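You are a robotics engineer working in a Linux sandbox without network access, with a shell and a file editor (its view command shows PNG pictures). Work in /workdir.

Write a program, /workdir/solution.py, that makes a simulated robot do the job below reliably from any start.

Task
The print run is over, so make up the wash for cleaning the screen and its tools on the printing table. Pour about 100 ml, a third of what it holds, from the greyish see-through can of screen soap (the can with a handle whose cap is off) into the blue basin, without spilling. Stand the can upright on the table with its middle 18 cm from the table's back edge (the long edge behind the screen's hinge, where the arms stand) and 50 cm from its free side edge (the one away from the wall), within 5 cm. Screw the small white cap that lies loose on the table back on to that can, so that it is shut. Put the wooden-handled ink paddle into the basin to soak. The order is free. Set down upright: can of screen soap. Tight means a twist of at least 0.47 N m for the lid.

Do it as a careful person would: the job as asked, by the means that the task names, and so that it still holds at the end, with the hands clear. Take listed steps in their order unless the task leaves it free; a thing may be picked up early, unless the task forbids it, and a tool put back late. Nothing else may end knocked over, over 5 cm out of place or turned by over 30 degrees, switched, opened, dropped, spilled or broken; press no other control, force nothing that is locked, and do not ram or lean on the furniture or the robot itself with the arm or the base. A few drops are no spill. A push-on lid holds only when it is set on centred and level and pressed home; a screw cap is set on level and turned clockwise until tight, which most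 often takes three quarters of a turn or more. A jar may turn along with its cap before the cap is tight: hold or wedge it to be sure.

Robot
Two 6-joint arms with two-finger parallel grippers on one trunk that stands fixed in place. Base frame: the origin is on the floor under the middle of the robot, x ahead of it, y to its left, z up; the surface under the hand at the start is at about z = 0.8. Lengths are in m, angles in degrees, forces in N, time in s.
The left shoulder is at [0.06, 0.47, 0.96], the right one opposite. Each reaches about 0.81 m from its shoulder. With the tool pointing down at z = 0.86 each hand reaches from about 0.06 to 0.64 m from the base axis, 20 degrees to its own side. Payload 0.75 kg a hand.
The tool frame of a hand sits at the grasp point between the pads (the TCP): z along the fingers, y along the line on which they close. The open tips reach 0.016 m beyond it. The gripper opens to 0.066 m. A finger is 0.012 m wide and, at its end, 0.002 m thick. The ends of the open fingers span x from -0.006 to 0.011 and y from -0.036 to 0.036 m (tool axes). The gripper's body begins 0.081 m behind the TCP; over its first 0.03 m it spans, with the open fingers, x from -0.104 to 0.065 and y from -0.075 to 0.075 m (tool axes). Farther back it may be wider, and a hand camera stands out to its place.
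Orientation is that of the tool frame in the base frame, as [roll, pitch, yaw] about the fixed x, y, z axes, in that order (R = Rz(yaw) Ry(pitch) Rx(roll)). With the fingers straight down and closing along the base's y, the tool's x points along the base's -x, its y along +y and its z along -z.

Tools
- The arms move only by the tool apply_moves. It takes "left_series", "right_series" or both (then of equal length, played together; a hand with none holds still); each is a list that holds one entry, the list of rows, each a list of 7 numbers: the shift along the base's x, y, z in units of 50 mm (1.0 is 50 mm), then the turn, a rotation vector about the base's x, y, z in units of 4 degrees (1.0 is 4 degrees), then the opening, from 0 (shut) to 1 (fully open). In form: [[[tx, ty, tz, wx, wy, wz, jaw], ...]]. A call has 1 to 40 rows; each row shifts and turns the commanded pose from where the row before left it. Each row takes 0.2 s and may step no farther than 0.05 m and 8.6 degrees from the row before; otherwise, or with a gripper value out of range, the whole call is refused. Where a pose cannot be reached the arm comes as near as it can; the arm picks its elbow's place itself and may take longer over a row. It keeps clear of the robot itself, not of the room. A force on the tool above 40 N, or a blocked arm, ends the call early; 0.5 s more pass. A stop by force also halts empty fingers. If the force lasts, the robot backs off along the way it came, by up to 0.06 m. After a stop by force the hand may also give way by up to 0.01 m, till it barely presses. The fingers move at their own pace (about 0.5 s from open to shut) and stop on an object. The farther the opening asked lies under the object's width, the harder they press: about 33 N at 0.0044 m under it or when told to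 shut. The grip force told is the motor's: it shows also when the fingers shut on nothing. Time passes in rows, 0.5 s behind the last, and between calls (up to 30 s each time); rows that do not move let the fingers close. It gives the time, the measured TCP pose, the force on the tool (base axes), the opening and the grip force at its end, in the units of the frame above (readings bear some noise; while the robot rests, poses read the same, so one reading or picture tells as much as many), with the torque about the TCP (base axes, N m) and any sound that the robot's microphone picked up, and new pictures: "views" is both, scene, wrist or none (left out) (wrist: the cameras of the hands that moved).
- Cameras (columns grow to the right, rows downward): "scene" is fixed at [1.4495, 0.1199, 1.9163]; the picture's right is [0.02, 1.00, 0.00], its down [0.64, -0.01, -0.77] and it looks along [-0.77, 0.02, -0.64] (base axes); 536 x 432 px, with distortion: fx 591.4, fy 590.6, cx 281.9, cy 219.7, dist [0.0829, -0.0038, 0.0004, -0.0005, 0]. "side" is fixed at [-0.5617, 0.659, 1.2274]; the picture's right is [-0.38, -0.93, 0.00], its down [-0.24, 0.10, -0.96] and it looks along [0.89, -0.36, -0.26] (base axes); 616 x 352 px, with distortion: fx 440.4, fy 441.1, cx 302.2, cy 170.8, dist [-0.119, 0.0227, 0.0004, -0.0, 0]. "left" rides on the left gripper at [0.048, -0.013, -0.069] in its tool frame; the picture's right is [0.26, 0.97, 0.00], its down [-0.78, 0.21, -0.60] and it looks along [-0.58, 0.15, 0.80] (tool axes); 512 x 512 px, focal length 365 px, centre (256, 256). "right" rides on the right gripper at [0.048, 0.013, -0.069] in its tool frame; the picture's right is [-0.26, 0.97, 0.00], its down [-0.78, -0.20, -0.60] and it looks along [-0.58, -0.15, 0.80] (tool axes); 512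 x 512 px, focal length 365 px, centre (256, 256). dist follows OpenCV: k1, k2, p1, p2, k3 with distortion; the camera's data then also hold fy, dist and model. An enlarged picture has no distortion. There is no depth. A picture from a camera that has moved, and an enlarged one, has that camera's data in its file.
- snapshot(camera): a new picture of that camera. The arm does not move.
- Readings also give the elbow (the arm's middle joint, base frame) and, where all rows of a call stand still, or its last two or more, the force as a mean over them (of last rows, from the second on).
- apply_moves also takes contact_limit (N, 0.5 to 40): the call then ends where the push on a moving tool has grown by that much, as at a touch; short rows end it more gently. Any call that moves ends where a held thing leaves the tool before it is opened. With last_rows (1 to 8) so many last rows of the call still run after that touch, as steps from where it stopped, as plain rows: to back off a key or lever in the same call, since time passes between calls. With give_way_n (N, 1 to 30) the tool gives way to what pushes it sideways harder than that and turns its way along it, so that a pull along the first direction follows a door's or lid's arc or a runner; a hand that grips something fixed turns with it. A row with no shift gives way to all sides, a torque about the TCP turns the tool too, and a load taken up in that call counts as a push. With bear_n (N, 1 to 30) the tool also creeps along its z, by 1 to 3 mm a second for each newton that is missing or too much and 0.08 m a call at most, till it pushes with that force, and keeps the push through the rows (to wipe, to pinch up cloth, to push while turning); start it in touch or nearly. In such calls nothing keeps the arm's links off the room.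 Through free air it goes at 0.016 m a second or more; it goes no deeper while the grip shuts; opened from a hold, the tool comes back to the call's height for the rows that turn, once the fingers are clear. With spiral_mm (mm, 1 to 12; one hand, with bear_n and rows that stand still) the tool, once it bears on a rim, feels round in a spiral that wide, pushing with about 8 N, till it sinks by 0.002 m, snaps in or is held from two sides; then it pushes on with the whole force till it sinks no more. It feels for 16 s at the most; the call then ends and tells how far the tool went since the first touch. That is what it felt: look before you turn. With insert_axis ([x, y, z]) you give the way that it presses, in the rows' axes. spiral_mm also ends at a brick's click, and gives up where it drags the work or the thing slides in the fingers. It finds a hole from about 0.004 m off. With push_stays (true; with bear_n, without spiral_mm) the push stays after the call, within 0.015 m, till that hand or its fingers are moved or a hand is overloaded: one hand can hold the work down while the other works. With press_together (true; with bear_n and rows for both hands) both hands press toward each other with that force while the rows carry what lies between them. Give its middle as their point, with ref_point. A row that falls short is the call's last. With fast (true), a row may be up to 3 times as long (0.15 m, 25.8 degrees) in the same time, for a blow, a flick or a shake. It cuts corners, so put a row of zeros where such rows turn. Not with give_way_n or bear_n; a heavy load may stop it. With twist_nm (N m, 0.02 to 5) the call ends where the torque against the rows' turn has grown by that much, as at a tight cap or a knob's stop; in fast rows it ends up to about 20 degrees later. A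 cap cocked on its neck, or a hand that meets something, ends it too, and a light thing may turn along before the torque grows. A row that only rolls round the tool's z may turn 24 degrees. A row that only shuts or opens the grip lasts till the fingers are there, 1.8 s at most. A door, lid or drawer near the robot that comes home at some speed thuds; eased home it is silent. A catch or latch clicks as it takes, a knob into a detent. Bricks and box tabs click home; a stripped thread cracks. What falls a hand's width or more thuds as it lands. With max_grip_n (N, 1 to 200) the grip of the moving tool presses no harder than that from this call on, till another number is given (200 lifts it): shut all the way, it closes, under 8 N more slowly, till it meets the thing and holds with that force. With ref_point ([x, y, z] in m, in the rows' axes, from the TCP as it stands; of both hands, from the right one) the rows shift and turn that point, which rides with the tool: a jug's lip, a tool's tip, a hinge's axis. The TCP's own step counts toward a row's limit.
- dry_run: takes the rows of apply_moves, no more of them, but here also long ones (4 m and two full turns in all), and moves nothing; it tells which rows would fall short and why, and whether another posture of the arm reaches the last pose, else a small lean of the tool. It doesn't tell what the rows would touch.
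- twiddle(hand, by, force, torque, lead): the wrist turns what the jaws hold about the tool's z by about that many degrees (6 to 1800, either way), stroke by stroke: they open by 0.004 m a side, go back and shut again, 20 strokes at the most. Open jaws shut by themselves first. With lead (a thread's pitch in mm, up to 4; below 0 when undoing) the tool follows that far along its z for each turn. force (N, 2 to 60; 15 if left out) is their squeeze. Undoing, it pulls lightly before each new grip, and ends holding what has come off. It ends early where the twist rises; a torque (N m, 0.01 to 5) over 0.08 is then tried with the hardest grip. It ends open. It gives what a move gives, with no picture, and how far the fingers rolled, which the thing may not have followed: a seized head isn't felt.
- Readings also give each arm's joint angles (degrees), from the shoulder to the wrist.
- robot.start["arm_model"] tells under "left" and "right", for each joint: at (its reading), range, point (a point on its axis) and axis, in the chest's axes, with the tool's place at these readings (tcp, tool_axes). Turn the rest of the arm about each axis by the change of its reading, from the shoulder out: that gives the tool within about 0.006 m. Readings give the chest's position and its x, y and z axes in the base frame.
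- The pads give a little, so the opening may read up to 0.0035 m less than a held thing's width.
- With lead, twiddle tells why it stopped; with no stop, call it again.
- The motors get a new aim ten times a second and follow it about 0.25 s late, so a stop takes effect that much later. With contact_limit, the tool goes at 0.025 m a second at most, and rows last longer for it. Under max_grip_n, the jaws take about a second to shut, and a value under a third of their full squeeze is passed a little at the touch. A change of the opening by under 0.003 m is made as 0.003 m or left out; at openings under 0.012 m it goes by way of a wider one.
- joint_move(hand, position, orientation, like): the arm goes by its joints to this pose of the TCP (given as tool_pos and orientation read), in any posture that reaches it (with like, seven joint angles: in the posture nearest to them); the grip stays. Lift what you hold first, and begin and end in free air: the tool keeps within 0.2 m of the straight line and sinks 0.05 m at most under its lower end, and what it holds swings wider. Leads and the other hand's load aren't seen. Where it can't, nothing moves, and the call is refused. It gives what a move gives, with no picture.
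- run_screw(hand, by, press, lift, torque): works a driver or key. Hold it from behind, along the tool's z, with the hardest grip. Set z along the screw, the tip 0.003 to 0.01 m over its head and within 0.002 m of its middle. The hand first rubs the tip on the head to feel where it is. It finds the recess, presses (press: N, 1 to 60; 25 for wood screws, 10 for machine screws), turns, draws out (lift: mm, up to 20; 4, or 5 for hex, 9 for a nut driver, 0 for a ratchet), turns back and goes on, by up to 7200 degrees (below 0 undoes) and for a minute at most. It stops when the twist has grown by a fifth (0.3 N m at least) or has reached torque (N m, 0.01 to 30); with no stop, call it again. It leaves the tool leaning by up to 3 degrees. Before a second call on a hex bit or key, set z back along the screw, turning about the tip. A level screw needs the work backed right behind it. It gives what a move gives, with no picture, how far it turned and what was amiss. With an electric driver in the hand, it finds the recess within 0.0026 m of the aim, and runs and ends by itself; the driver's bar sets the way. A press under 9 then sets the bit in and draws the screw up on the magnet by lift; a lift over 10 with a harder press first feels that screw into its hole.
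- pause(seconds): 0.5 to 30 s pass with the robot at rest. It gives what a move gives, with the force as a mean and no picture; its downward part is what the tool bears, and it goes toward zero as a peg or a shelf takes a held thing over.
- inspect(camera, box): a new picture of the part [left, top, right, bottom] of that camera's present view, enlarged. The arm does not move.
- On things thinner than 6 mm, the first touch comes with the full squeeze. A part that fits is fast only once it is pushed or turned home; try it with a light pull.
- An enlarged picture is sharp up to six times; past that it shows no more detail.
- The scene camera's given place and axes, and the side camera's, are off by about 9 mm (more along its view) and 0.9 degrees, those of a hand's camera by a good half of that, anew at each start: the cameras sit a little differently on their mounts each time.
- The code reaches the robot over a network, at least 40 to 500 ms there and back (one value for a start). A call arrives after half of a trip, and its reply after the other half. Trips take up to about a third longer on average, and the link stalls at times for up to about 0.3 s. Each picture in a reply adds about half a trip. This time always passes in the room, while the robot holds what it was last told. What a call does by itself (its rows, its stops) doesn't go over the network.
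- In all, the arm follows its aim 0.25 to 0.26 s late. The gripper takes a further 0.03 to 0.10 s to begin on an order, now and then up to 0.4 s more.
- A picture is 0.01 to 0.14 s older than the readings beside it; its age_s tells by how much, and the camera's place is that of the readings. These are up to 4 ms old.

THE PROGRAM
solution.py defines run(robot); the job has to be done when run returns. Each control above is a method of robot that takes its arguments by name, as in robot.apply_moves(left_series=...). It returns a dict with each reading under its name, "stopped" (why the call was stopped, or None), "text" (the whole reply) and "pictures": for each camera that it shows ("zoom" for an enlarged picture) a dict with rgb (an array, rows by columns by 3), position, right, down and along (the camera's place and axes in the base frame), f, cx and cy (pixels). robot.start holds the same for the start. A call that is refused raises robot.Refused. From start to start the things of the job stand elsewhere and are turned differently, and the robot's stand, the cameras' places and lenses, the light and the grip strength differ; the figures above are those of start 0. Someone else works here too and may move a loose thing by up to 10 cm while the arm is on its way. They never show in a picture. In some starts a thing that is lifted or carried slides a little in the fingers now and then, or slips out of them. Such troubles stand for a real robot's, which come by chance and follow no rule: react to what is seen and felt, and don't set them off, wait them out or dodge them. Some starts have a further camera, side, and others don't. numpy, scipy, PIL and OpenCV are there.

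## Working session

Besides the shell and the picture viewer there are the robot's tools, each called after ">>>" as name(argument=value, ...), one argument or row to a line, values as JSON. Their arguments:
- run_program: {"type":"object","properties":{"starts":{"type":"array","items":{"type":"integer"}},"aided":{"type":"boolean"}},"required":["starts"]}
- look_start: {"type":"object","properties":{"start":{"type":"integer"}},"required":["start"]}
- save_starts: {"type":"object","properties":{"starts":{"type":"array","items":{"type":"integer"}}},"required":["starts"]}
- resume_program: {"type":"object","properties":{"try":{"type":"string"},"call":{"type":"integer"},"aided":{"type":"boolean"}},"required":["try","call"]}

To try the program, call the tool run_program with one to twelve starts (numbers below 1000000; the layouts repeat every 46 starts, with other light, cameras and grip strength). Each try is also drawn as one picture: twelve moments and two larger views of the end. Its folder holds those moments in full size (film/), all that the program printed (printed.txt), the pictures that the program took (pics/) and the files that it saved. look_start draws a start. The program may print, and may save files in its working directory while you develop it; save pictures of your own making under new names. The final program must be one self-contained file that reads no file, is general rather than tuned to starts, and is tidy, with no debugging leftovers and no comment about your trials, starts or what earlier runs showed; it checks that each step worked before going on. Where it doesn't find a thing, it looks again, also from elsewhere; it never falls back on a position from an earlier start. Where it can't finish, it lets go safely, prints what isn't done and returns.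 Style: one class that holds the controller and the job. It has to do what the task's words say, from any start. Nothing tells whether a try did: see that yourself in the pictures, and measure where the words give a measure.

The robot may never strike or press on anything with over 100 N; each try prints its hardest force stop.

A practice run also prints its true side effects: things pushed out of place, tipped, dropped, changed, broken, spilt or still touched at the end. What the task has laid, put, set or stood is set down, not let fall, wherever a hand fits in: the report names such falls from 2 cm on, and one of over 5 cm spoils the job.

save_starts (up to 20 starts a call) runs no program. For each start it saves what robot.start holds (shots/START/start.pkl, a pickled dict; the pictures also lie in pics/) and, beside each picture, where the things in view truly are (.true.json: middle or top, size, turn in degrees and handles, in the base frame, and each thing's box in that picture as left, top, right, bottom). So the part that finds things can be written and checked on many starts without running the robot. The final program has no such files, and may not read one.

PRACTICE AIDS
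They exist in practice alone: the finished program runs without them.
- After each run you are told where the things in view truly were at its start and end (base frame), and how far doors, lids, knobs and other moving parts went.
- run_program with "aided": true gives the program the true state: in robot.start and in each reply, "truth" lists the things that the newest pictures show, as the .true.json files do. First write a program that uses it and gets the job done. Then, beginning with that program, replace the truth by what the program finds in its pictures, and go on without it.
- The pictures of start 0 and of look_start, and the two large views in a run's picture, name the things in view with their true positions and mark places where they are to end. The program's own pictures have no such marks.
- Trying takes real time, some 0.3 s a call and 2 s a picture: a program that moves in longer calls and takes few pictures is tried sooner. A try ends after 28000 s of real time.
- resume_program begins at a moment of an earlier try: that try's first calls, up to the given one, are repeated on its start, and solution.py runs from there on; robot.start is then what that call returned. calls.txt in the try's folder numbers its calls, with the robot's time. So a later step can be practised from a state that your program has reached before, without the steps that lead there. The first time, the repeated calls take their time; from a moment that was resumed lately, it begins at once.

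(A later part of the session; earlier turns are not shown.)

```bash
cd /workdir && cat src/b_1motion.py
```

```text
class WashJob:
    def __init__(self, robot):
        self.robot = robot
        self.state = dict(robot.start)
        self.aim = {hand: self.reading(hand) for hand in SIDE}
        self.jaw = {hand: 1.0 for hand in SIDE}
        self.error = {hand: (np.zeros(3), np.eye(3)) for hand in SIDE}
        self.mount = {hand: None for hand in SIDE}
        self.sweeps = {hand: 0 for hand in SIDE}
        self.failed = {hand: [] for hand in SIDE}
        self.table_colour = {}
        self.map = self.basin = self.can = self.cap = self.paddle = None
        self.back_edge, self.side_edge = PLATFORM_EDGE, None
        self.held = self.pinched = None
        self.can_fell = False
        self.loaded_bend = LOADED_BEND
        self.stowed, self.taken = set(), {}
        self.can_height, self.poured, self.flow_tilt = CAN_HEIGHT, 0, None

    # ---- moving ----

    def call(self, name, **arguments):
        try:
            reply = getattr(self.robot, name)(**arguments)
        except self.robot.Refused as refusal:
            raise Trouble(f"the robot refused: {refusal}") from refusal
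        self.state.update(reply)
        return reply

    def reading(self, hand):
        angles = self.state[hand + "_orientation"]
        return np.array(self.state[hand + "_tool_pos"]), Rotation.from_euler("xyz", angles, degrees=True).as_matrix()

    def width(self, hand):
        return self.state[hand + "_gripper_width"]

    def joints(self, hand):
        return np.delete(self.state[hand + "_joint angles"], 2) * [-SIDE[hand], 1, 1, -SIDE[hand], 1, -SIDE[hand]]

    def as_true(self, hand, pose):
        shift, swing = self.error[hand]
        return pose[0] + shift, swing @ pose[1]

    def as_read(self, hand, pose):
        shift, swing = self.error[hand]
        return pose[0] - shift, swing.T @ pose[1]

    def where(self, hand):
        return self.as_true(hand, self.reading(hand))

    def sag(self, hand):
        """How far a hand hangs below its aim."""
        return self.aim[hand][0][2] - self.reading(hand)[0][2]

    def room(self, points, can=True):
        """The least distance of points (on the last axis) from the table, its clutter, the basin and the can."""
        height = points[..., 2] - TABLE_Z
        free = height - np.where(points[..., 0] > self.back_edge + FREE_DEPTH, 0.07, 0.012)
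        free = np.minimum(free, np.maximum(height - 0.06, points[..., 0] - PLATFORM_EDGE))
        posts = [(self.basin, BASIN_RADIUS, BASIN_HEIGHT)]
        if can and self.can is not None:
            posts += [(self.can.place, CAN_RADIUS, CAN_HEIGHT), (self.can.place + 0.055 * heading(self.can.yaw), 0.02, 0.145)]
        for place, radius, top in posts:
            if place is not None:
                free = np.minimum(free, np.maximum(height - top, span(points, place) - radius))
        return free.min(-1)

    def way_costs(self, hand, p, R, load):
        """A cost for ways of the hand (poses on the last axis): infinite if out of reach.

        A stretched elbow costs much, above all under load, because the arm then sags and misreads forces.
        """
        q = joints_for(hand, *self.as_read(hand, (p, R)))
        margin, bend = joint_margin(q).min(-1), q[..., 2]
        lack = np.maximum(np.where(load, self.loaded_bend, FREE_BEND) - bend, 0).max(-1)
        straight = np.maximum(WRIST_BEND - q[..., 4], 0).max(-1)
        possible = (np.abs(np.diff(q, axis=-2)).max((-1, -2)) < 60) & (margin > 7) & (bend > 40 * np.array(load)).all(-1)
        return np.where(possible, 3 / np.clip(margin, 7, 30) + lack**2 / 180 + straight**2 / 22, np.inf)

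    def ease(self, hand, p, R, load=True):
        """The cost of ways, with shares for coming near the table or the basin, and for grips that have failed."""
        room = self.room(in_pose(p, R, BODY_POINTS), can=False).min(-1)
        cost = self.way_costs(hand, p, R, load) + np.interp(room, [0.016, 0.025, 0.035, 0.06], [4, 0.4, 0.23, 0.13], np.inf)
        for place, axes in self.failed[hand]:
            cost += ((np.linalg.norm(p - place, axis=-1) < 0.02) & ((R * axes).sum((-1, -2)) > 2.97)).any(-1)
        return cost

    def play(self, hand, aims, rest=0, **options):
        """Command one row for each aim (in the readings' frame). True if nothing ended it early."""
        rows, (p, R) = [], self.aim[hand]
        for p_next, R_next in aims:
            rows.append([*map(float, (p_next - p) / 0.05), *map(float, turn_of(R_next @ R.T) / 4), self.jaw[hand]])
            p, R = p_next, R_next
        rows += [[0.0] * 6 + [self.jaw[hand]]] * rest
        for start in range(0, len(rows), 40):
            reply = self.call("apply_moves", **{hand + "_series": [rows[start:start + 40]]}, **options)
            if reply["stopped"] or "out of reach" in reply["text"]:
                self.aim[hand] = self.reading(hand)
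                return False
        self.aim[hand] = p, R
        return True

    def follow(self, hand, poses, step=0.025, step_turn=6.0, **options):
        """Go straight from pose to pose, slowly where the arm's big joints have far to go."""
        aims = [self.aim[hand]]
        for pose in poses:
            goal = self.as_read(hand, pose)
            swing = np.abs(joints_for(hand, *goal) - joints_for(hand, *aims[-1]))[:3].max()
            aims += between(aims[-1], goal, step, step_turn, swing / 3)
        return self.play(hand, aims[1:], **options)

    def shift(self, hand, by, **options):
        p, R = self.as_true(hand, self.aim[hand])
        return self.follow(hand, [(p + by, R)], **options)

    def arched_way(self, hand, pose):
        """Aims that take a hand to a pose by turning its joints evenly, its elbow kept bent, arching over things."""
        start = np.r_[joints_for(hand, *self.aim[hand])[:3], self.joints(hand)[3:]]
        end = joints_for(hand, *self.as_read(hand, pose))
        if joint_margin(end) < -10:
            raise Trouble(f"the {hand} arm cannot reach a place")
        end = np.clip(end, JOINT_LOW, JOINT_HIGH)
        shares = np.linspace(0, 1, int(np.abs(end - start).max()) + 12)[:, None]
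        hump = np.minimum(1, 3.5 * np.sin(np.pi * shares))
        q = start + shares * (end - start)
        q += np.maximum(FREE_BEND + 5 - q[:, 2:3], 0) * hump * [0, -0.8, 1, 0, 0, 0]
        best = None
        for arch in (0, 4, 8, 12, 18, 25, 35):
            p, R = pose_for(hand, q - arch * hump * [0, 1, 0, 0, 0, 0])
            room = self.room(in_pose(*self.as_true(hand, (p, R)), HAND_POINTS))
            spare = (room - np.minimum(0.04, min(room[0], room[-1]) - 0.003)).min()
            if best is None or spare > best[0]:
                best = spare, list(zip(p, R))
            if spare >= 0:
                break
        aims, way = [self.aim[hand]], best[1]
        for now, following in zip(way, way[1:] + [None]):
            if following is None or len(between(aims[-1], following, 0.04, 8.0)) > 1:
                aims += between(aims[-1], now, 0.04, 8.0)
        return aims[1:]

    def travel(self, hand, pose, rest=0):
        """Take an empty or lightly loaded hand to a pose; if it is stopped, it rises, draws in and tries again."""
        for _ in range(4):
            through = self.play(hand, self.arched_way(hand, pose), rest=rest)
            p, R = self.where(hand)
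            if through or (np.linalg.norm(p - pose[0]) < 0.015 and np.linalg.norm(turn_of(R @ pose[1].T)) < 6):
                return
            inward = np.interp(self.joints(hand)[2], [30, LOADED_BEND], [0.06, 0])
            self.shift(hand, 0.04 * UP + inward * heading(bearing(shoulder(hand) - p)))
        raise Trouble(f"the {hand} arm was stopped on its way")

    def reach(self, hand, pose, within=0.0015, tries=5, step=0.015):
        """Go straight to a pose and take out what sag and friction leave between the hand and it."""
        for _ in range(tries):
            p, R = self.where(hand)
            miss, swing = pose[0] - p, turn_of(pose[1] @ R.T)
            if np.linalg.norm(miss) < within and np.linalg.norm(swing) < 600 * within:
                return True
            p, R = self.as_true(hand, self.aim[hand])
            gain = 1.0 if np.linalg.norm(miss) > 0.012 else 0.8
            if not self.follow(hand, [(p + gain * miss, turn(gain * swing) @ R)], step=step, rest=1):
                break
        return False

    def grip(self, hand, opening):
        """Open or shut the fingers; gives the width at which they end."""
        self.jaw[hand] = float(np.clip(opening / OPENING, 0, 1))
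        self.play(hand, [], rest=4)
        return self.width(hand)

    def seize(self, hand, width):
        """Shut the fingers. True if they meet something of the width expected."""
        self.taken[hand] = self.where(hand)
        return abs(self.grip(hand, 0) - width) < 0.004

    def holds(self, hand):
        return self.jaw[hand] == 0 and self.width(hand) > 0.008

    def rise(self, hand, level):
        """Raise a hand to a level, however much its arm sags. It stops if it loses what it holds."""
        loaded = self.holds(hand)
        for _ in range(4):
            missing = level - self.where(hand)[0][2]
            if missing < 0.008 or self.holds(hand) != loaded:
                break
            self.shift(hand, (missing + 0.01) * UP, step=0.015, rest=1)

    def bring(self, hand, pose, **options):
        """Reach a pose with the held thing; a hand that has lost it stays where it is."""
        if self.holds(hand):
            self.reach(hand, pose, **options)

    def let_go(self, hand, opening=OPENING):
        self.grip(hand, opening)
        self.jaw[hand] = 1.0
        p, R = self.where(hand)
        self.rise(hand, min(self.hover(p, R)[2], p[2] + 0.14))

    def put_back(self, hand):
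        """Return what a hand holds to where it was taken, and let go."""
        p, (home, home_R) = self.where(hand)[0], self.taken[hand]
        if self.holds(hand) and np.linalg.norm(p - home) > 0.02:
            height = p[2] - TABLE_Z + 0.04
            self.rise(hand, TABLE_Z + height)
            self.travel(hand, (at_height(home, height), home_R))
            self.bring(hand, (home + 0.02 * UP, home_R), tries=2)
            self.bring(hand, (home, home_R), tries=2)
        self.let_go(hand)

    def make_room_for(self, hand):
        other, = set(SIDE) - {hand}
        if not self.holds(other):
            self.park(other)

    def park(self, hand):
        place = np.array([0.27, 0.45 * SIDE[hand], 1.12])
        if np.linalg.norm(self.where(hand)[0] - place) > 0.04:
            self.travel(hand, (place, attitude(0)))

    # ---- locating the hand cameras ----

    def picture(self, hand):
        """A picture of a hand camera, placed in the tool's axes, with its fingers masked."""
        cam = camera(self.call("snapshot", camera=hand)["pictures"][hand])
        p, R = self.reading(hand)
        cam = placed(cam, *(self.mount[hand] or (R.T @ (cam.p - p), R.T @ cam.R)))
        cam.hand, cam.reading, cam.width = hand, (p, R), self.width(hand)
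        return self.masked(cam)

    @staticmethod
    def masked(cam):
        cam.clear = np.ones(cam.rgb.shape[:2], np.uint8)
        for side in (-1, 1):
            corners = finger_corners(side, cam.width)
            roots = corners[[0, 3]] + [0, side * 0.03, 0]
            outline = cv2.convexHull(project(cam, np.vstack([corners, roots])).astype(np.int32))
            cv2.fillConvexPoly(cam.clear, outline, 0)
        cam.clear = cv2.erode(cam.clear, np.ones((9, 9), np.uint8), borderValue=0)
        return cam

    def in_room(self, cam):
        p, R = self.as_true(cam.hand, cam.reading)
        return placed(cam, p + R @ cam.p, R @ cam.R)

    def learn_error(self, cam):
        """From a located picture: how far its hand truly is from where it was read."""
        mount_p, mount_R = self.mount[cam.hand]
        R = cam.R @ mount_R.T
        self.error[cam.hand] = cam.p - R @ mount_p - cam.reading[0], R @ cam.reading[1].T

    def learn_mount(self, pictures):
        """Find how a camera sits on its hand from the outline of the open fingers."""
        cam = pictures[0]
        shade = blur(np.mean([np.log(c.rgb.mean(2) + 10) for c in pictures], 0).astype(np.float32), 0.8)
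        points, onward = [], []
        for side in (-1, 1):
            root, near, far, far_root = finger_corners(side, OPENING)
            for a, b, first, last in ((root, near, 0.63, 0.97), (near, far, 0.3, 0.85), (far, far_root, 0.03, 0.53)):
                points += [a + t * (b - a) for t in np.linspace(first, last, 12)]
                onward += [side * (b - a) * 1e-3] * 12
        points, onward = np.array(points), np.array(onward)
        along = project(cam, points + onward) - project(cam, points)
        out = along[:, ::-1] * [-1, 1] / np.linalg.norm(along, axis=1)[:, None]
        shifts = np.mgrid[-16:17:2, -16:17:2, -16:17:2].reshape(3, -1).T * 1e-3
        pixels = project(cam, points - shifts[:, None])
        contrast = np.clip(sample(shade, pixels + 4 * out) - sample(shade, pixels - 4 * out), -0.5, 0.5)
        x = np.r_[shifts[contrast.mean(1).argmax()], 0, 0, 0]
        for reach in (9, 5, 3):
            steps = np.arange(-reach, reach + 0.1, 0.25)
            probes = project(nudged(cam, x), points)[:, None] + out[:, None] * steps[:, None]
            rise = sample(shade, probes + 0.7 * out[:, None]) - sample(shade, probes - 0.7 * out[:, None])
            edge, sure = probes[np.arange(len(points)), rise.argmax(1)], rise.max(1) > 0.1
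            spread = np.array([0.005] * 3 + [0.3] * 3)
            x = least_squares(lambda x: np.r_[2 * sure * ((project(nudged(cam, x), points) - edge) * out).sum(1), x / spread],
                              x, x_scale=spread, loss="soft_l1").x
        cam = nudged(cam, x)
        self.mount[cam.hand] = cam.p, cam.R

    def build_map(self, cams):
        """Fit the places of overlapping pictures to each other and keep their speckles as a map."""
        features = [table_features(cam) for cam in cams]
        links = []
        for a in range(len(cams)):
            for b in range(a):
                i, j = match_features(features[a], features[b])
                keep = slice(None, None, len(i) // 60 + 1)
                if len(i) >= 25:
                    links.append((a, b, features[a].pixels[i[keep]], features[b].pixels[j[keep]]))
        spread = np.tile([0.005] * 3 + [4.0] * 3, len(cams))

        def misses(x):
            moved = [nudged(cam, part) for cam, part in zip(cams, x.reshape(-1, 6))]
            return [(project(moved[b], on_plane(moved[a], ua)) - ub).ravel() for a, b, ua, ub in links]

        x = np.zeros(len(spread))
        while links:
            x = least_squares(lambda x: np.concatenate(misses(x) + [x / spread]), x, x_scale=spread, max_nfev=20).x
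            sizes = [np.sqrt(np.mean(miss**2)) for miss in misses(x)]
            if max(sizes) < 1.2:
                break
            del links[int(np.argmax(sizes))]
        linked = sorted({k for link in links for k in link[:2]})
        if {cams[k].hand for k in linked} != set(SIDE):
            raise Trouble("the hand cameras do not make out the table top")
        cams = [nudged(cam, part) for cam, part in zip(cams, x.reshape(-1, 6))]
        self.map = SimpleNamespace(words=np.vstack([features[k].words for k in linked]),
                                   places=np.vstack([on_plane(cams[k], features[k].pixels) for k in linked]))
        for k in linked:
            self.learn_error(cams[k])
        return [cams[k] for k in linked]

    def look(self, hand):
        """A picture located on the map; where the table shows, it renews the hand's error."""
        cam = self.tinted(self.in_room(self.picture(hand)))
        found = table_features(cam)
        i, j = match_features(found, self.map)
        cam.located = False
        if len(i) >= 20:
            spread = np.array([0.008] * 3 + [2.5] * 3)
            x = np.zeros(6)
            for loss in ("linear", "soft_l1"):
                fit = least_squares(lambda x: np.r_[(project(nudged(cam, x), self.map.places[j]) - found.pixels[i]).ravel(),
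                                                    x / spread], x, x_scale=spread, loss=loss)
                x = fit.x
            if np.median(np.abs(fit.fun)) < 1.0 and np.abs(x / spread).max() < 6:
                cam = nudged(cam, x)
                cam.located = True
                self.learn_error(cam)
        return cam

    def view(self, hand, target, eyes, costs):
        """Look at a target from the cheapest of the camera places that the hand can take; None if there is none."""
        mount_p, mount_R = self.mount[hand]
        pixel_ray = mount_R @ [0, -0.28, 0.96]
        across = np.cross(pixel_ray, [0, 1, 0]) / np.linalg.norm(np.cross(pixel_ray, [0, 1, 0]))
        k, roll = combinations(np.arange(len(eyes)), np.arange(0, 360, 15))
        sight = target - eyes[k]
        slope = np.degrees(np.arctan2(np.hypot(sight[:, 0], sight[:, 1]), sight[:, 2]))
        R = spin(bearing(sight)) @ nod(slope) @ spin(roll) @ np.array([across, np.cross(pixel_ray, across), pixel_ray])
        p = eyes[k] - R @ mount_p
        q = joints_for(hand, *self.as_read(hand, (p, R)))
        cost = costs[k] + np.abs(q - self.joints(hand)).max(1) / 400 + np.maximum(FREE_BEND - q[:, 2], 0) ** 2 / 600
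        cost[(joint_margin(q) < 4) | (q[:, 4] < WRIST_BEND - 5) | (self.room(in_pose(p, R, HAND_POINTS)) < 0.03)] = np.inf
        if not np.isfinite(cost.min()):
            return None
        self.travel(hand, (p[cost.argmin()], R[cost.argmin()]), rest=3)
        return self.look(hand)

    def view_from(self, hand, target, side, slope, distance, leeway=(60, 25, 0.12)):
        """Look at a target from about a bearing, a slope over the level and a distance."""
        steps = combinations(np.linspace(-1, 1, 9), np.linspace(-1, 1, 5), np.linspace(0, 1, 3))
        sides, slopes, distances = (mean + step * most for mean, step, most in zip((side, slope, distance), steps, leeway))
        eyes = target + distances[:, None] * (spin(sides) @ nod(90 - slopes))[..., 2]
        return self.view(hand, target, eyes, np.square(steps).sum(0))

    def close_up(self, cam, target, half):
        """An enlarged picture of what a hand camera, still in place, shows round a target."""
        size = cam.rgb.shape[0]
        reach = min(max(half * cam.f / np.linalg.norm(target - cam.p), 43), size / 2)
        middle = np.clip(project(cam, target), reach, size - reach)
        box = [int(v) for v in (*(middle - reach), *(middle + reach))]
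        zoom = camera(self.call("inspect", camera=cam.hand, box=box)["pictures"]["zoom"])
        zoom.hand, zoom.width = cam.hand, cam.width
        pixels = np.dstack(np.meshgrid(np.arange(zoom.rgb.shape[1]), np.arange(zoom.rgb.shape[0])))
        zoom.clear = (sample(cam.clear, cam.c + (pixels - zoom.c) * cam.f / zoom.f) > 0.5).astype(np.uint8)
        return self.tinted(placed(zoom, cam.p, cam.R))

    def sweep(self, hand, take):
        """Pictures of the whole table by one hand, each time from somewhat other places."""
        cams, side = [], SIDE[hand]
        aside = SURVEY_SHIFTS[self.sweeps[hand] % len(SURVEY_SHIFTS)]
        self.sweeps[hand] += 1
        for other in SIDE:
            self.park(other)
        for *place, toward, lean in SURVEY:
            self.travel(hand, self.as_true(hand, ((place + aside) * [1, side, 1], attitude(side * toward, lean))), rest=2)
            cams.append(take(hand))
        return cams

    def survey(self):
        """Look over the table with both hands; calibrate their cameras and map the table."""
        cams = []
        for hand in SIDE:
            taken = self.sweep(hand, self.picture)
            self.learn_mount(taken)
            cams += [self.in_room(self.masked(placed(cam, *self.mount[hand]))) for cam in taken]
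        cams = self.build_map(cams)
        self.learn_colour(cams)
        cams = [self.tinted(cam) for cam in cams]
        self.find_edges(cams)
        self.take_stock(cams)
```

```bash
cd /workdir && cat src/b_2sight.py src/b_3can.py
```

```text
    # ---- finding the things ----

    def learn_colour(self, cams):
        """Take the table's colour in each camera as the measure for all other colours."""
        points = grid(0.34, 0.56, -0.3, 0.15, 0.004)
        for hand in SIDE:
            flats = [rectify(cam, cam.rgb, points) for cam in cams if cam.hand == hand]
            colours = np.vstack([flat[seen] for flat, seen in flats])
            self.table_colour[hand] = np.median(colours[colours[:, 0] > colours[:, 2]], 0)

    def tinted(self, cam):
        """Add to a picture how bright, wood-brown, olive and blue each pixel is."""
        light = np.log((blur(cam.rgb.astype(np.float32), 0.6) + 8) / (self.table_colour[cam.hand] + 8)).astype(np.float32)
        red, green, blue = np.moveaxis(blur(light, 1.0), 2, 0)
        cam.shade = light.mean(2)
        cam.bright = np.clip(light[..., :2].mean(2), -0.15, 0.8)
        cam.green = green - red
        cam.wood = np.clip((0.06 - cam.green) / 0.04, -1, 1)
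        cam.dull_yellow = np.minimum((green - blue + 0.09) / 0.04, (0.4 - green) / 0.1)
        cam.olive = olive(cam, 0.037)
        cam.blue = np.clip((blue - green - 0.2) / 0.1, -1, 1)
        return cam

    def find_edges(self, cams):
        """The table's back edge and its free side edge: where the brown wood begins."""
        def rise(profile, places):
            steps = np.convolve(profile, [1] * 20 + [-1] * 20, "valid") / 40
            if steps.max() < 0.4:
                raise Trouble("an edge of the table is not to be seen")
            return places[steps.argmax() + 20]

        points = grid(0.12, 0.5, -0.3, 0.2, 0.002)
        self.back_edge = rise(mosaic(cams, "wood", points)[0].mean(1), points[:, 0, 0])
        points = grid(self.back_edge + 0.02, self.back_edge + 0.2, -0.75, -0.15, 0.002)
        self.side_edge = rise(mosaic(cams, "wood", points)[0].mean(0), points[0, :, 1])

    def table_raster(self, step, height):
        return grid(self.back_edge - 0.04, self.back_edge + 0.4, self.side_edge + 0.02, self.side_edge + 1.15, step, height)

    def beside_basin(self, places):
        return self.basin is None or span(places, self.basin) > BASIN_RADIUS - 0.02

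    def find_basin(self, cams):
        points = self.table_raster(0.003, BASIN_HEIGHT)
        place, _, likeness = match_flat(mosaic(cams, "blue", points), points, disc(BASIN_RADIUS, 0.125, 0.175), 0.18)
        return place if likeness > 0.5 else None

    def find_paddle(self, cams, near=None):
        """The paddle's middle and the heading of its blade. Where it is expected, a part of it will do."""
        needed = 0.6 if near is None else 0.5
        if near is None:
            points = self.table_raster(0.003, 0.012)
            place, yaw, _ = match_flat(mosaic(cams, "bright", points), points, paddle_pattern, 0.125, range(0, 360, 4))
            near = SimpleNamespace(place=place, yaw=yaw)
        x, y, _ = near.place
        points = grid(x - 0.15, x + 0.15, y - 0.15, y + 0.15, 0.0012, 0.012)
        place, yaw, likeness = match_flat(mosaic(cams, "bright", points), points, paddle_pattern, 0.125,
                                          near.yaw + np.arange(-5, 6), near.place)
        return SimpleNamespace(place=place, yaw=yaw) if likeness > needed else None

    def find_cap(self, cams, near=None):
        if near is None:
            points = self.table_raster(0.0015, CAP_HEIGHT)
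        else:
            x, y, _ = near.place
            points = grid(x - 0.05, x + 0.05, y - 0.05, y + 0.05, 0.0004, CAP_HEIGHT)
        bright, seen = mosaic(cams, "bright", points)
        place, _, likeness = match_flat((bright, seen & self.beside_basin(points)), points, disc(CAP_RADIUS, 0, 0.027), 0.028)
        return SimpleNamespace(place=place, yaw=0) if likeness > 0.7 else None

    def find_can(self, cams):
        """The place of the can's axis and the heading of its handle, from its outline in several pictures."""
        def cover(x, model):
            points = in_pose(at_height(x, 0), spin(x[:, 2]), model)
            return sum(sample(cam.olive, project(cam, points), 0) for cam in cams).mean(-1) * self.beside_basin(x)

        middle = [self.back_edge + 0.2, self.side_edge + 0.5, 0]
        x, _ = best_of(lambda x: cover(x, CAN_POINTS * [0.8, 0.8, 1]), middle, [0.2, 0.45, 0], [0.01, 0.01, 1], 1)
        x, score = best_of(lambda x: cover(x, CAN_POINTS) + 0.6 * cover(x, HANDLE_POINTS), x, [0.015, 0.015, 180],
                           [0.003, 0.003, 7.5])
        return SimpleNamespace(place=at_height(x, 0), yaw=x[2]) if score > 1.5 else None

    def outline_fit(self, cam, yaws):
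        """For turns of the can in its place: how many square centimetres of its outline a picture fills."""
        masks = np.zeros((len(yaws), *cam.green[::2, ::2].shape), np.uint8)
        centimetre = 0.005 * cam.f / np.linalg.norm(at_height(self.can.place, 0.12) - cam.p)
        for mask, R in zip(masks, spin(yaws)):
            body, handle = ((4 * project(cam, in_pose(self.can.place, R, part))).astype(np.int32)
                            for part in (BODY_OUTLINE, HANDLE_POINTS))
            cv2.fillConvexPoly(mask, cv2.convexHull(body), 1, shift=3)
            cv2.polylines(mask, [handle], False, 1, round(1.4 * centimetre + 0.5), shift=3)
        core = cam.green[::2, ::2][masks.all(0) & (cam.clear[::2, ::2] > 0)]
        if len(core) < 20:
            return np.zeros(len(yaws))
        return (masks * olive(cam, np.median(core) - 0.07)[::2, ::2]).sum((1, 2)) / centimetre**2

    def find_top(self, cam, reach):
        """The middle of the can's mouth, or of its cap, near where it is thought to be; renews the can's stand."""
        guess = at_height(self.can.place, self.can_height)
        top = find_circle(cam, CAP_RINGS if "cap" in self.stowed else MOUTH_RINGS, guess, reach, 0.004 if cam.located else 0.02)
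        if top is not None and cam.located:
            self.can.place = at_height(top, 0)
            yaws = self.can.yaw + np.arange(-42, 43, 2)
            fit = self.outline_fit(cam, yaws)
            if (cam.p - top)[2] > 0.7 * span(cam.p, top) and fit.max() > max(fit[0], fit[-1]) + 1:
                self.can.yaw = yaws[fit.argmax()]
        return top

    def study_can(self):
        """Look down on the can, from several sides if need be, to be sure of its place and its handle's side."""
        hand = min(SIDE, key=lambda hand: span(shoulder(hand), self.can.place))
        self.make_room_for(hand)
        yaws, fits = np.arange(0, 360, 3), []
        for slope, aside in ((80, 0), (68, 70), (68, -70)):
            side = bearing(shoulder(hand) - self.can.place) + aside
            cam = self.view_from(hand, at_height(self.can.place, self.can_height), side, slope, 0.19, (70, 16, 0.08))
            if cam and cam.located and self.find_top(cam, 0.028) is not None:
                fits.append(self.outline_fit(cam, yaws))
                fit = sum(fits)
                self.can.yaw = yaws[fit.argmax()]
                if fit.max() > fit[np.abs(wrap(yaws - self.can.yaw)) > 45].max() + 1.5:
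                    break
        if not fits:
            self.can = None

    def take_stock(self, cams):
        """Find the things that are still loose on the table in a set of located pictures."""
        for name in ("basin", "can", "paddle", "cap"):
            if name not in self.stowed:
                setattr(self, name, getattr(self, "find_" + name)(cams))
        if self.can is not None:
            self.study_can()

    def look_round(self):
        """Look over the whole table anew."""
        self.take_stock([cam for hand in SIDE for cam in self.sweep(hand, self.look) if cam.located])

    def need(self, *names):
        """Make sure that things are known, looking again where they are not."""
        for _ in range(2):
            if any(getattr(self, name) is None for name in names):
                self.look_round()
        for name in names:
            if getattr(self, name) is None:
                raise Trouble(f"the {name} is not to be found")

    # ---- moving the can ----

    def table_place(self, offsets):
        return np.array([self.back_edge, self.side_edge, TABLE_Z]) + offsets

    def clear_of_cap(self, places):
        return np.full(len(places), 1.0) if self.cap is None else span(places, self.cap.place)

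    def clear_of_paddle(self, places):
        if self.paddle is None:
            return np.full(len(places), 1.0)
        line = self.paddle.place + np.linspace(-PADDLE_HALF, PADDLE_HALF, 9)[:, None] * heading(self.paddle.yaw)
        return span(places[:, None], line).min(1)

    def free_places(self):
        """Places on the table where the can could stand."""
        x, y = combinations(np.arange(-0.1, 0.061, 0.02), np.arange(-0.28, 0.081, 0.02))
        places = self.table_place(GOAL + np.column_stack([x, y, 0 * x]))
        return places[(span(places, self.basin) > BASIN_RADIUS + 0.08) & (self.clear_of_cap(places) > 0.09)
                      & (self.clear_of_paddle(places) > 0.085)]

    def neck_pose(self, place, toward, kind):
        lean, roll, height = NECK_GRIPS[kind].T
        return at_height(place, height + self.can_height - CAN_HEIGHT), attitude(toward, lean, roll)

    @staticmethod
    def hover(p, R):
        """The place over a grip from which the whole hand is higher than the can."""
        lowest = in_pose(p, R, HAND_POINTS)[..., 2].min(-1)
        return p + np.multiply.outer(TABLE_Z + CAN_HEIGHT + 0.035 - lowest, UP)

    def grip_costs(self, hand, places):
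        """Costs by place, turn of the can, and heading and kind of the grip as the can stands now."""
        n, toward, kind = combinations(np.arange(len(places)), TURNS, np.arange(len(NECK_GRIPS)))
        p, R = self.neck_pose(places[n], toward, kind)
        way = np.stack([p, p + (LIFT + SAG) * UP, self.hover(p, R)], 1)
        costs = self.ease(hand, way, np.stack([R] * 3, 1), [True, True, False]).reshape(len(places), len(TURNS), -1)
        handle = np.abs(wrap(self.can.yaw - TURNS))[:, None]
        beside = (handle < 62) | ((handle > 130) & (NECK_GRIPS[:, 0] <= 40))
        return by_turn(costs) + np.where(beside, 0, np.inf)

    def carry_way(self, start, toward, kind, place, swing):
        """Poses of the hand while the lifted can goes from a start to a place and turns by an angle."""
        share = np.linspace(0, 1, 13)
        spots = start[..., None, :] + share[:, None] * (place - start)[..., None, :]
        p, R = self.neck_pose(spots, np.expand_dims(toward, -1) + share * np.expand_dims(swing, -1),
                              np.expand_dims(kind, -1).T)
        return p + LIFT * UP, R

    def carry_costs(self, hand, start, toward, kind, place, turned):
        """Costs of carrying the can from starts to places, each the better way round, and the angles of those ways."""
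        swings, costs = np.array([turned % 360, turned % 360 - 360]), []
        for swing in swings:
            p, R = self.carry_way(start, toward, kind, place, swing)
            clear = span(p, self.basin).min(1) >= np.minimum(BASIN_RADIUS + 0.075, span(start, self.basin) - 0.002)
            effort = MOVE_PRICE + span(start, place) + np.abs(swing) / 1000
            costs.append(np.where(clear, effort + np.maximum(self.ease(hand, p, R), self.ease(hand, p + SAG * UP, R)), np.inf))
        return np.min(costs, 0), np.choose(np.argmin(costs, 0), swings)

    def costs_before(self, cost, hand, places, grip):
        """From the costs of the can's stands: their costs if the hand may first move the can once."""
        ends = (cost[..., None, None] + grip).reshape(cost.size, -1)
        totals = grip.reshape(cost.size, -1) + ends.min(0)
        stand = np.flatnonzero(totals.min(1) + MOVE_PRICE < cost.ravel())
        before = cost.copy()
        if len(stand):
            way = totals[stand].argmin(1)
            (n, k), (m, turned) = (np.unravel_index(index, cost.shape) for index in (stand, ends.argmin(0)[way]))
            j, kind = np.unravel_index(way, grip.shape[2:])
            carry, _ = self.carry_costs(hand, places[n], TURNS[j] + TURNS[k], kind, places[m], TURNS[turned] - TURNS[k])
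            before[n, k] = np.minimum(cost[n, k], totals[stand, way] + carry)
        return before

    def plan_move(self, wanted):
        """The next move toward a wanted stand of the can: hand, heading and kind of grip, place, turn.

        wanted gives the costs by place and turn. None if no move is worth its price.
        """
        places = np.vstack([self.can.place, self.free_places()])
        grips = {hand: self.grip_costs(hand, places) for hand in SIDE}
        cost = wanted(places, grips) + np.zeros(len(TURNS))
        best, least = (cost[0, 0], None), cost.min()
        for moves in (1, 2, 3, 4):
            if best[0] < least + moves * (MOVE_PRICE + 1):
                break
            if moves > 1:
                cost = np.min([self.costs_before(cost, hand, places, grips[hand]) for hand in SIDE], 0)
            for hand, grip in grips.items():
                total = cost[..., None, None] + grip + grip[0, 0]
                order = np.argsort(total, None)[:min(1500, (total < best[0]).sum())]
                if len(order):
                    n, k, j, kind = np.unravel_index(order, total.shape)
                    carry, swing = self.carry_costs(hand, self.can.place, TURNS[j], kind, places[n], TURNS[k])
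                    m = (total.flat[order] + carry).argmin()
                    if total.flat[order[m]] + carry[m] < best[0]:
                        best = total.flat[order[m]] + carry[m], (hand, TURNS[j[m]], kind[m], places[n[m]], swing[m])
        if not np.isfinite(best[0]):
            raise Trouble("there is no way to move the can to where it is needed")
        return best[1]

    def take_can(self, hand, toward, kind):
        """Grip the can by its neck. False if it is no longer where it was seen, or the grip fails."""
        p, R = self.neck_pose(self.can.place, toward, kind)
        below = p - at_height(self.can.place, self.can_height)
        self.travel(hand, (self.hover(p, R), R), rest=2)
        for rise, reach in ((0.035, 0.022), (0.0, 0.012), (0.0, 0.006)):
            top = self.find_top(self.look(hand), reach)
            if top is not None:
                self.reach(hand, (top + below + rise * UP, R), tries=1 if rise else 4)
            elif reach > 0.01:
                break
        else:
            self.held = SimpleNamespace(top=-R.T @ below, axes=self.where(hand)[1].T, sag=self.sag(hand))
            if self.seize(hand, WIDTH["cap" if "cap" in self.stowed else "neck"]):
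                return True
        self.failed[hand].append((p, R))
        self.let_go(hand)
        return False

    def slide(self, hand):
        """How far the can has sunk in the fingers; infinite where its mouth is not to be seen there."""
        cam = self.tinted(self.picture(hand))
        cam.clear[:] = 1
        top = find_circle(cam, MOUTH_RINGS, self.held.top, 0.012, 0.016, self.held.axes)
        return np.inf if top is None else (self.held.top - top) @ self.held.axes[:, 2]

    def lift_can(self, hand, height):
        """Raise the can by a height. False if it has left the fingers."""
        self.rise(hand, self.where(hand)[0][2] + height)
        return self.holds(hand)

    def carry(self, hand, poses):
        """Take the can through poses, the aim above them by as much as the arm sags. False if that fails."""
        stops, sag = 0, None
        while poses and stops < 3 and self.holds(hand):
            sag = sag if stops else self.sag(hand)
            if self.follow(hand, [(p + sag * UP, R) for p, R in poses[:4]], step=0.02, step_turn=5.0):
                poses = poses[4:]
            elif self.holds(hand):
                stops += 1
                self.loaded_bend = min(self.loaded_bend + 3, LOADED_BEND + 15)
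                self.shift(hand, sag * UP, step=0.02)
        return not poses and self.holds(hand)

    def set_can_down(self, hand, pose):
        """Lower the can until the table has taken its weight, and let go. A hand that has lost it only rises."""
        self.look(hand)
        aim_p, aim_R = self.as_true(hand, self.aim[hand])
        x, y, _ = aim_p + pose[0] - self.where(hand)[0]
        if self.holds(hand):
            self.follow(hand, [(np.array([x, y, aim_p[2]]), aim_R)], step=0.015)
        if self.holds(hand):
            self.follow(hand, [(np.array([x, y, pose[0][2] + self.held.sag - 0.003]), pose[1])], step=0.008, rest=2)
        self.can.place, self.can_fell = at_height(self.where(hand)[0], 0), not self.holds(hand)
        if self.can_fell:
            self.rise(hand, self.hover(*self.where(hand))[2])
        self.let_go(hand)

    def can_stands(self, hand):
        return self.find_top(self.look(hand), 0.022) is not None

    def arrange(self, wanted):
        """Move the can, in as many steps as it takes, until it stands as wanted."""
        for _ in range(10):
            self.need("can", "basin")
            move = self.plan_move(wanted)
            if move is None:
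                return
            hand, toward, kind, place, swing = move
            self.make_room_for(hand)
            moved = self.take_can(hand, toward, kind)
            if moved:
                way = list(zip(*self.carry_way(self.can.place, toward, kind, place, swing)))
                if self.lift_can(hand, LIFT) and self.carry(hand, way[1:]):
                    self.can.yaw += swing
                else:
                    moved = False
                p, R = way[-1] if moved else self.where(hand)
                self.set_can_down(hand, (self.neck_pose(p, 0, kind)[0], R))
            if not (moved and self.can_stands(hand)):
                self.look_round()
        raise Trouble("the can did not get to where it is needed")
```

```bash
cd /workdir && cat src/b_4pour.py src/b_5pick.py
```

```text
    # ---- pouring ----

    def pour_pose(self, toward, side, tilt):
        """The hand over the basin, the can tipped sideways by a tilt, its lowest corner clear of the rim."""
        angle = np.radians(tilt)
        height = np.maximum(0.225, 0.15 + 0.155 * np.cos(angle) + 0.05 * np.sin(angle))
        place = self.basin - 0.02 * np.expand_dims(side, -1) * heading(toward + 90)
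        lean, roll, _ = NECK_GRIPS[-1]
        return at_height(place, height), turn(-np.expand_dims(side * tilt, -1) * heading(toward)) @ attitude(toward, lean, roll)

    def plan_tilt(self):
        """The heading of the left hand over the basin, and the side to which it tips the can."""
        toward, side = combinations(np.arange(-105, -29, 7.5), (-1, 1))
        p, R = self.pour_pose(toward[:, None], side[:, None], np.arange(0, 111, 10))
        costs = self.ease("left", p + SAG * UP, R) + 0.1 * (side > 0) + np.abs(toward + 70) / 500
        if not np.isfinite(costs.min()):
            raise Trouble("the left arm cannot tip the can over the basin")
        return toward[costs.argmin()], side[costs.argmin()]

    def pour_way(self, start, grip):
        """Poses of the hand from a stand of the can to over the basin, rising as it comes near."""
        toward, side = self.plan_tilt()
        end = self.pour_pose(toward, side, 0)[0]
        p, R = self.carry_way(start, grip, -1, end, wrap(toward - grip))
        return at_height(p, np.interp(span(p, self.basin), [0.27, 0.45], [end[2] - TABLE_Z, 0.2])), R

    def pour_costs(self, places, grips):
        """Costs by place, turn of the can and heading of the grip with which the left hand would pour."""
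        n, grip = combinations(np.arange(len(places)), TURNS)
        p, R = self.pour_way(places[n], grip)
        return grips["left"][..., -1] + by_turn(self.ease("left", p + SAG * UP, R).reshape(len(places), -1))

    def roomy(self, places):
        """A cost for standing the can near the cap or the paddle."""
        return -3 * (np.minimum(self.clear_of_cap(places), 0.16) + np.minimum(self.clear_of_paddle(places), 0.16))[:, None]

    def plan_pour(self):
        """Bring the can to where it can be taken for pouring; gives the heading of that grip."""
        self.arrange(lambda places, grips: self.pour_costs(places, grips).min(2) + self.roomy(places))
        places = self.can.place[None]
        return TURNS[self.pour_costs(places, {"left": self.grip_costs("left", places)})[0, 0].argmin()]

    def pool_radius(self, cam):
        """The radius of the round pool on the basin's floor."""
        x, y, _ = self.basin
        points = grid(x - 0.12, x + 0.12, y - 0.12, y + 0.12, 0.0012, 0.005)
        blue, seen = rectify(cam, cam.blue, points)
        at_rim = on_plane(cam, project(cam, points), BASIN_HEIGHT)
        seen &= span(at_rim, self.basin) < BASIN_RADIUS - 0.016
        points, wet = points[seen], -blue[seen]

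        def gains(middle):
            return np.bincount((span(points, middle) / 0.0005).astype(int), wet, 240)[:240].cumsum()

        middle, _ = best_of(lambda middles: np.array([gains(middle).max() for middle in middles]),
                            self.basin[:2], [0.016] * 2, [0.008] * 2, 4)
        return 0.0005 * gains(middle).argmax()

    def tilt(self, hand):
        """How far the held can is tipped."""
        return np.degrees(np.arccos((self.where(hand)[1] @ self.held.axes)[2, 2]))

    def gauge(self, cam):
        """Wait for the stream to end and reckon how much has been poured.

        The pool's size tells it; where fresh soap spreads inside the pool, or the floor is covered, the tilt does.
        """
        def radius_now():
            return self.pool_radius(self.close_up(cam, at_height(self.basin, 0.02), BASIN_RADIUS))

        if self.flow_tilt is None and radius_now() < 0.012:
            return
        self.call("pause", seconds=4.5)
        radius, tilt = radius_now(), self.tilt("left")
        pool, due = POOL_VOLUME * radius**2, TILT_VOLUME * max(0, tilt - (self.flow_tilt or tilt))
        trusted = pool > self.poured + 0.6 * due and radius < 0.102
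        self.poured = pool if trusted else max(pool, self.poured + due)
        self.flow_tilt = max(tilt, self.flow_tilt or 0)

    def dose(self, cam):
        """Tip the can bit by bit until enough is poured or the grip gives, and raise it again."""
        toward, side = self.plan_tilt()
        if not self.carry("left", [self.pour_pose(toward, side, tilt) for tilt in range(0, 71, 10)]):
            return
        lag = self.as_true("left", self.aim["left"])[0] - self.where("left")[0]
        tilt, width = 76, self.width("left")
        while self.poured < DOSE - 5 and tilt < 112:
            p, R = self.pour_pose(toward, side, tilt)
            if not self.follow("left", [(p + lag, R)], step_turn=2) or self.width("left") < width - 0.002:
                break
            self.gauge(cam)
            tilt += min(2, (DOSE - self.poured) / TILT_VOLUME)
        back = [self.pour_pose(toward, side, angle) for angle in range(80, -1, -10)]
        self.follow("left", [(p + lag, R) for p, R in back], step=0.02, step_turn=5)

    def basin_view(self):
        """A picture of the basin by the right hand, in which the basin is found anew."""
        for side, slope in ((-115, 52), (-100, 49), (-125, 46)):
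            cam = self.view_from("right", self.basin, side, slope, 0.5, (25, 6, 0.2))
            place = self.find_basin([cam]) if cam and cam.located else None
            if place is not None:
                if span(place, self.basin) > 0.024:
                    self.basin = place
                return cam
        return None

    def pour(self):
        for _ in range(6):
            grip = self.plan_pour()
            self.make_room_for("left")
            if not self.take_can("left", grip, -1):
                self.look_round()
                continue
            home, way = self.where("left"), list(zip(*self.pour_way(self.can.place, grip)))
            seat = self.slide("left")
            try:
                if self.lift_can("left", way[0][0][2] - home[0][2]) and self.carry("left", way[1:]):
                    cam = self.basin_view()
                    if cam and self.slide("left") < min(seat, 0.002) + 0.005:
                        self.dose(cam)
            finally:
                self.park("right")
                nearest = np.argmin([span(p, self.where("left")[0]) for p, _ in way])
                self.carry("left", way[nearest::-1] + [(home[0] + LIFT * UP, home[1])])
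                self.set_can_down("left", home)
            if not self.can_stands("left"):
                self.look_round()
            if self.poured >= DOSE - 10:
                return
        raise Trouble(f"only about {self.poured:.0f} ml are poured")

    # ---- the flat things: cap and paddle ----

    @staticmethod
    def pinch_pose(place, R):
        """The hand that pinches a flat thing whose underside is at a place, its fingertips just higher than that."""
        lowest = ((TIP_CORNERS - PINCH) @ np.swapaxes(R, -1, -2))[..., 2].min(-1)
        return place + np.multiply.outer(0.002 - lowest, UP) - R @ PINCH, R

    def pinch_spot(self, name):
        thing = getattr(self, name)
        return thing.place + (name == "paddle") * PADDLE_PINCH * heading(thing.yaw)

    def pinches(self, name, most_lean):
        """The tool axes with which a flat thing can be pinched, and their costs."""
        ways = self.paddle.yaw + np.array([0, 180]) if name == "paddle" else TURNS
        toward, lean, roll = combinations(ways, np.arange(0, most_lean + 1, 7.5), (0, 180))
        R = attitude(toward, lean, roll)
        tips = in_pose(*self.pinch_pose(self.pinch_spot(name), R), FINGER_POINTS[::3]).reshape(-1, 3)
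        clear = self.clear_of_cap(tips) if name == "paddle" else self.clear_of_paddle(tips)
        return R, lean / 100 + 2.0 * (clear.reshape(-1, 2).min(1) < 0.028)

    def pinch_costs(self, hand, p, R):
        return self.ease(hand, np.stack([p - APPROACH * R[..., 2], p, p + 0.1 * UP], -2), np.stack([R] * 3, -3), False)

    def choose_pinch(self, p, R, costs, keep_clear=None):
        """The index of the cheapest pinch (its poses on the second axis); the can is moved if it hinders them all."""
        usable = np.flatnonzero(np.isfinite(costs))
        if not len(usable):
            raise Trouble("a thing lies out of reach")
        points = in_pose(p[usable], R[usable], np.vstack([HAND_POINTS, BODY_POINTS - APPROACH * UP])).reshape(len(usable), -1, 3)
        low = points[..., 2] < TABLE_Z + CAN_HEIGHT + 0.03

        def costs_with(places):
            gap = np.where(low, span(points, places[:, None, None]), 1).min(-1)
            if keep_clear is not None:
                gap = np.minimum(gap, span(keep_clear.reshape(-1, 3), places[:, None]).min(-1, keepdims=True))
            return np.where(gap > 0.095, costs[usable] + 0.006 / np.clip(gap - 0.07, 0.025, 0.06), np.inf)

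        self.arrange(lambda places, _: costs_with(places).min(1)[:, None])
        return usable[costs_with(self.can.place[None]).argmin()]

    def pinch(self, name, hand, R):
        """Come down on a flat thing and take it. False if it is no longer where it was seen, or the grip fails."""
        planned = getattr(self, name)
        pose = self.pinch_pose(self.pinch_spot(name), R)
        self.make_room_for(hand)
        self.travel(hand, (pose[0] - APPROACH * R[:, 2], R), rest=2)
        for back in (0.055, 0.015, 0.0):
            cam = self.look(hand)
            if back:
                found = getattr(self, "find_" + name)([cam], planned)
                if found is None or span(found.place, planned.place) > 0.025:
                    break
                setattr(self, name, found)
                pose = self.pinch_pose(self.pinch_spot(name), spin(found.yaw - planned.yaw) @ R)
            self.reach(hand, (pose[0] - back * pose[1][:, 2], pose[1]), tries=1 if back > 0.03 else 4)
        else:
            p, R = self.where(hand)
            self.pinched = SimpleNamespace(place=R.T @ (found.place - p), axes=R.T @ spin(found.yaw))
            if self.seize(hand, WIDTH[name]):
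                return True
        self.failed[hand].append(pose)
        self.let_go(hand)
        return False

    def hand_for(self, place, axes):
        """The pose of the hand that has the pinched thing at a place and in given axes."""
        R = axes @ self.pinched.axes.T
        return place - R @ self.pinched.place, R

    def lay(self, name, hand, place, yaw):
        """Lay the pinched thing on the table."""
        for rise, tries in ((0.02, 2), (0.004, 3), (-0.001, 1)):
            self.bring(hand, self.hand_for(place + rise * UP, spin(yaw)), tries=tries)
            if rise > 0.01:
                self.look(hand)
        self.let_go(hand, WIDTH[name] + 0.02)
        found = getattr(self, "find_" + name)([self.look(hand)], SimpleNamespace(place=place, yaw=yaw))
        setattr(self, name, found)

    def shift_flat(self, name, place, swing=0):
        """Have the right hand lay a flat thing elsewhere, carrying it low unless the can cannot make way."""
        thing, (R, costs) = getattr(self, name), self.pinches(name, 45)
        share = np.linspace(0, 1, 5)
        places = thing.place + share[:, None] * (place - thing.place)
        spots = places + spin(share * swing) @ (self.pinch_spot(name) - thing.place)
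        p, R = self.pinch_pose(spots, spin(share * swing) @ R[:, None])
        costs = costs + self.pinch_costs("right", p, R).max(1) + self.ease("right", p, R, False)
        ends = in_pose(places, spin(thing.yaw + share * swing), np.outer([-1, 1], [(name == "paddle") * PADDLE_HALF, 0, 0]))
        try:
            k, height = self.choose_pinch(p, R, costs, ends), 0.045
        except Trouble:
            k, height = self.choose_pinch(p[:, ::4], R[:, ::4], costs, ends[::4]), CAN_HEIGHT + 0.04
        if not self.pinch(name, "right", R[k, 0]):
            return self.look_round()
        yaws = getattr(self, name).yaw + share * swing
        self.follow("right", [self.hand_for(spot + height * UP, spin(yaw)) for spot, yaw in zip(places, yaws)])
        if self.holds("right"):
            return self.lay(name, "right", place, yaws[-1])
        self.let_go("right")
        return self.look_round()

    def basin_room(self, points):
        """The least distance of points (on the last axis) from the basin's wall and rim."""
        radius, height = span(points, self.basin), points[..., 2] - TABLE_Z
        wall = np.interp(height, [0, BASIN_HEIGHT], [BASIN_FLOOR, BASIN_RADIUS - 0.005])
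        return np.maximum(height - BASIN_HEIGHT, wall - radius).min(-1)

    def paddle_way(self, yaw):
        """Places and axes of the paddle from over where it lies, to over the basin and down to its floor."""
        share = np.minimum(np.arange(9) / 6, 1)
        places = self.paddle.place + share[:, None] * (self.basin - self.paddle.place)
        heights = np.array([0.16, 0.2, 0.21, 0.21, 0.21, 0.21, 0.21, 0.1, 0.01])
        return at_height(places, heights), spin(self.paddle.yaw + share * wrap(yaw - self.paddle.yaw))

    def soaking_plans(self):
        """The pinches with which the left hand could take the paddle, their costs, and its heading in the basin."""
        R, costs = self.pinches("paddle", 37.5)
        p, R = self.pinch_pose(self.pinch_spot("paddle"), R)
        onward = []
        for yaw in TURNS:
            places, axes = self.paddle_way(yaw)
            swing = axes @ spin(-self.paddle.yaw)
            way = places + np.einsum("wij,gj->gwi", swing, p - self.paddle.place), swing @ R[:, None]
            room = self.basin_room(in_pose(way[0][:, -1], way[1][:, -1], HAND_POINTS))
            free = self.way_costs("left", way[0] + 0.015 * UP, way[1], False)
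            onward.append(np.where(room > 0.02, free + 0.004 / np.clip(room, 0.02, 0.05), np.inf))
        return p, R, costs + self.pinch_costs("left", p, R) + np.min(onward, 0), TURNS[np.argmin(onward, 0)]

    def sink_paddle(self, yaw):
        """Lay the pinched paddle on the basin's floor. True if it is then seen there."""
        def hand_way():
            return [self.hand_for(*pose) for pose in zip(*self.paddle_way(yaw))]

        self.rise("left", self.where("left")[0][2] + 0.08)
        over = self.holds("left") and self.follow("left", hand_way()[:-2], rest=2) and self.basin_view()
        self.park("right")
        self.look("left")
        if not (over and self.holds("left")):
            self.put_back("left")
            return False
        *_, high, low, floor = hand_way()
        self.bring("left", high, within=0.01, tries=1)
        self.bring("left", low, tries=2)
        self.bring("left", (floor[0] + 0.025 * UP, floor[1]), tries=3)
        self.bring("left", floor, within=0.004, tries=2)
        self.let_go("left", 0.045)
        cam = self.view_from("left", self.basin, bearing(shoulder("left") - self.basin), 80, 0.33, (90, 10, 0.06))
        self.paddle = cam and self.find_paddle([cam], SimpleNamespace(place=self.basin, yaw=yaw))
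        return self.paddle is not None

    def soak_paddle(self):
        """Put the paddle into the basin; where it lies badly for the left hand, the right one first passes it over."""
        passed = False
        for _ in range(7):
            self.need("paddle", "basin", "can")
            if span(self.paddle.place, self.basin) < 0.05:
                self.paddle = None
                self.stowed.add("paddle")
                return
            p, R, costs, yaws = self.soaking_plans()
            if np.isinf(costs.min()) or (costs.min() > 2.5 and not passed):
                passed = True
                place = np.array([self.back_edge + 0.07, min(0.03, self.basin[1] - 0.27), TABLE_Z])
                self.shift_flat("paddle", place, wrap(2 * (105 - self.paddle.yaw)) / 2)
                continue
            ends = self.paddle.place + np.outer([-1, 1], PADDLE_HALF * heading(self.paddle.yaw))
            k = self.choose_pinch(p[:, None], R[:, None], costs, ends)
            if not (self.pinch("paddle", "left", R[k]) and self.sink_paddle(yaws[k])):
                self.look_round()
        raise Trouble("the paddle did not get into the basin")
```

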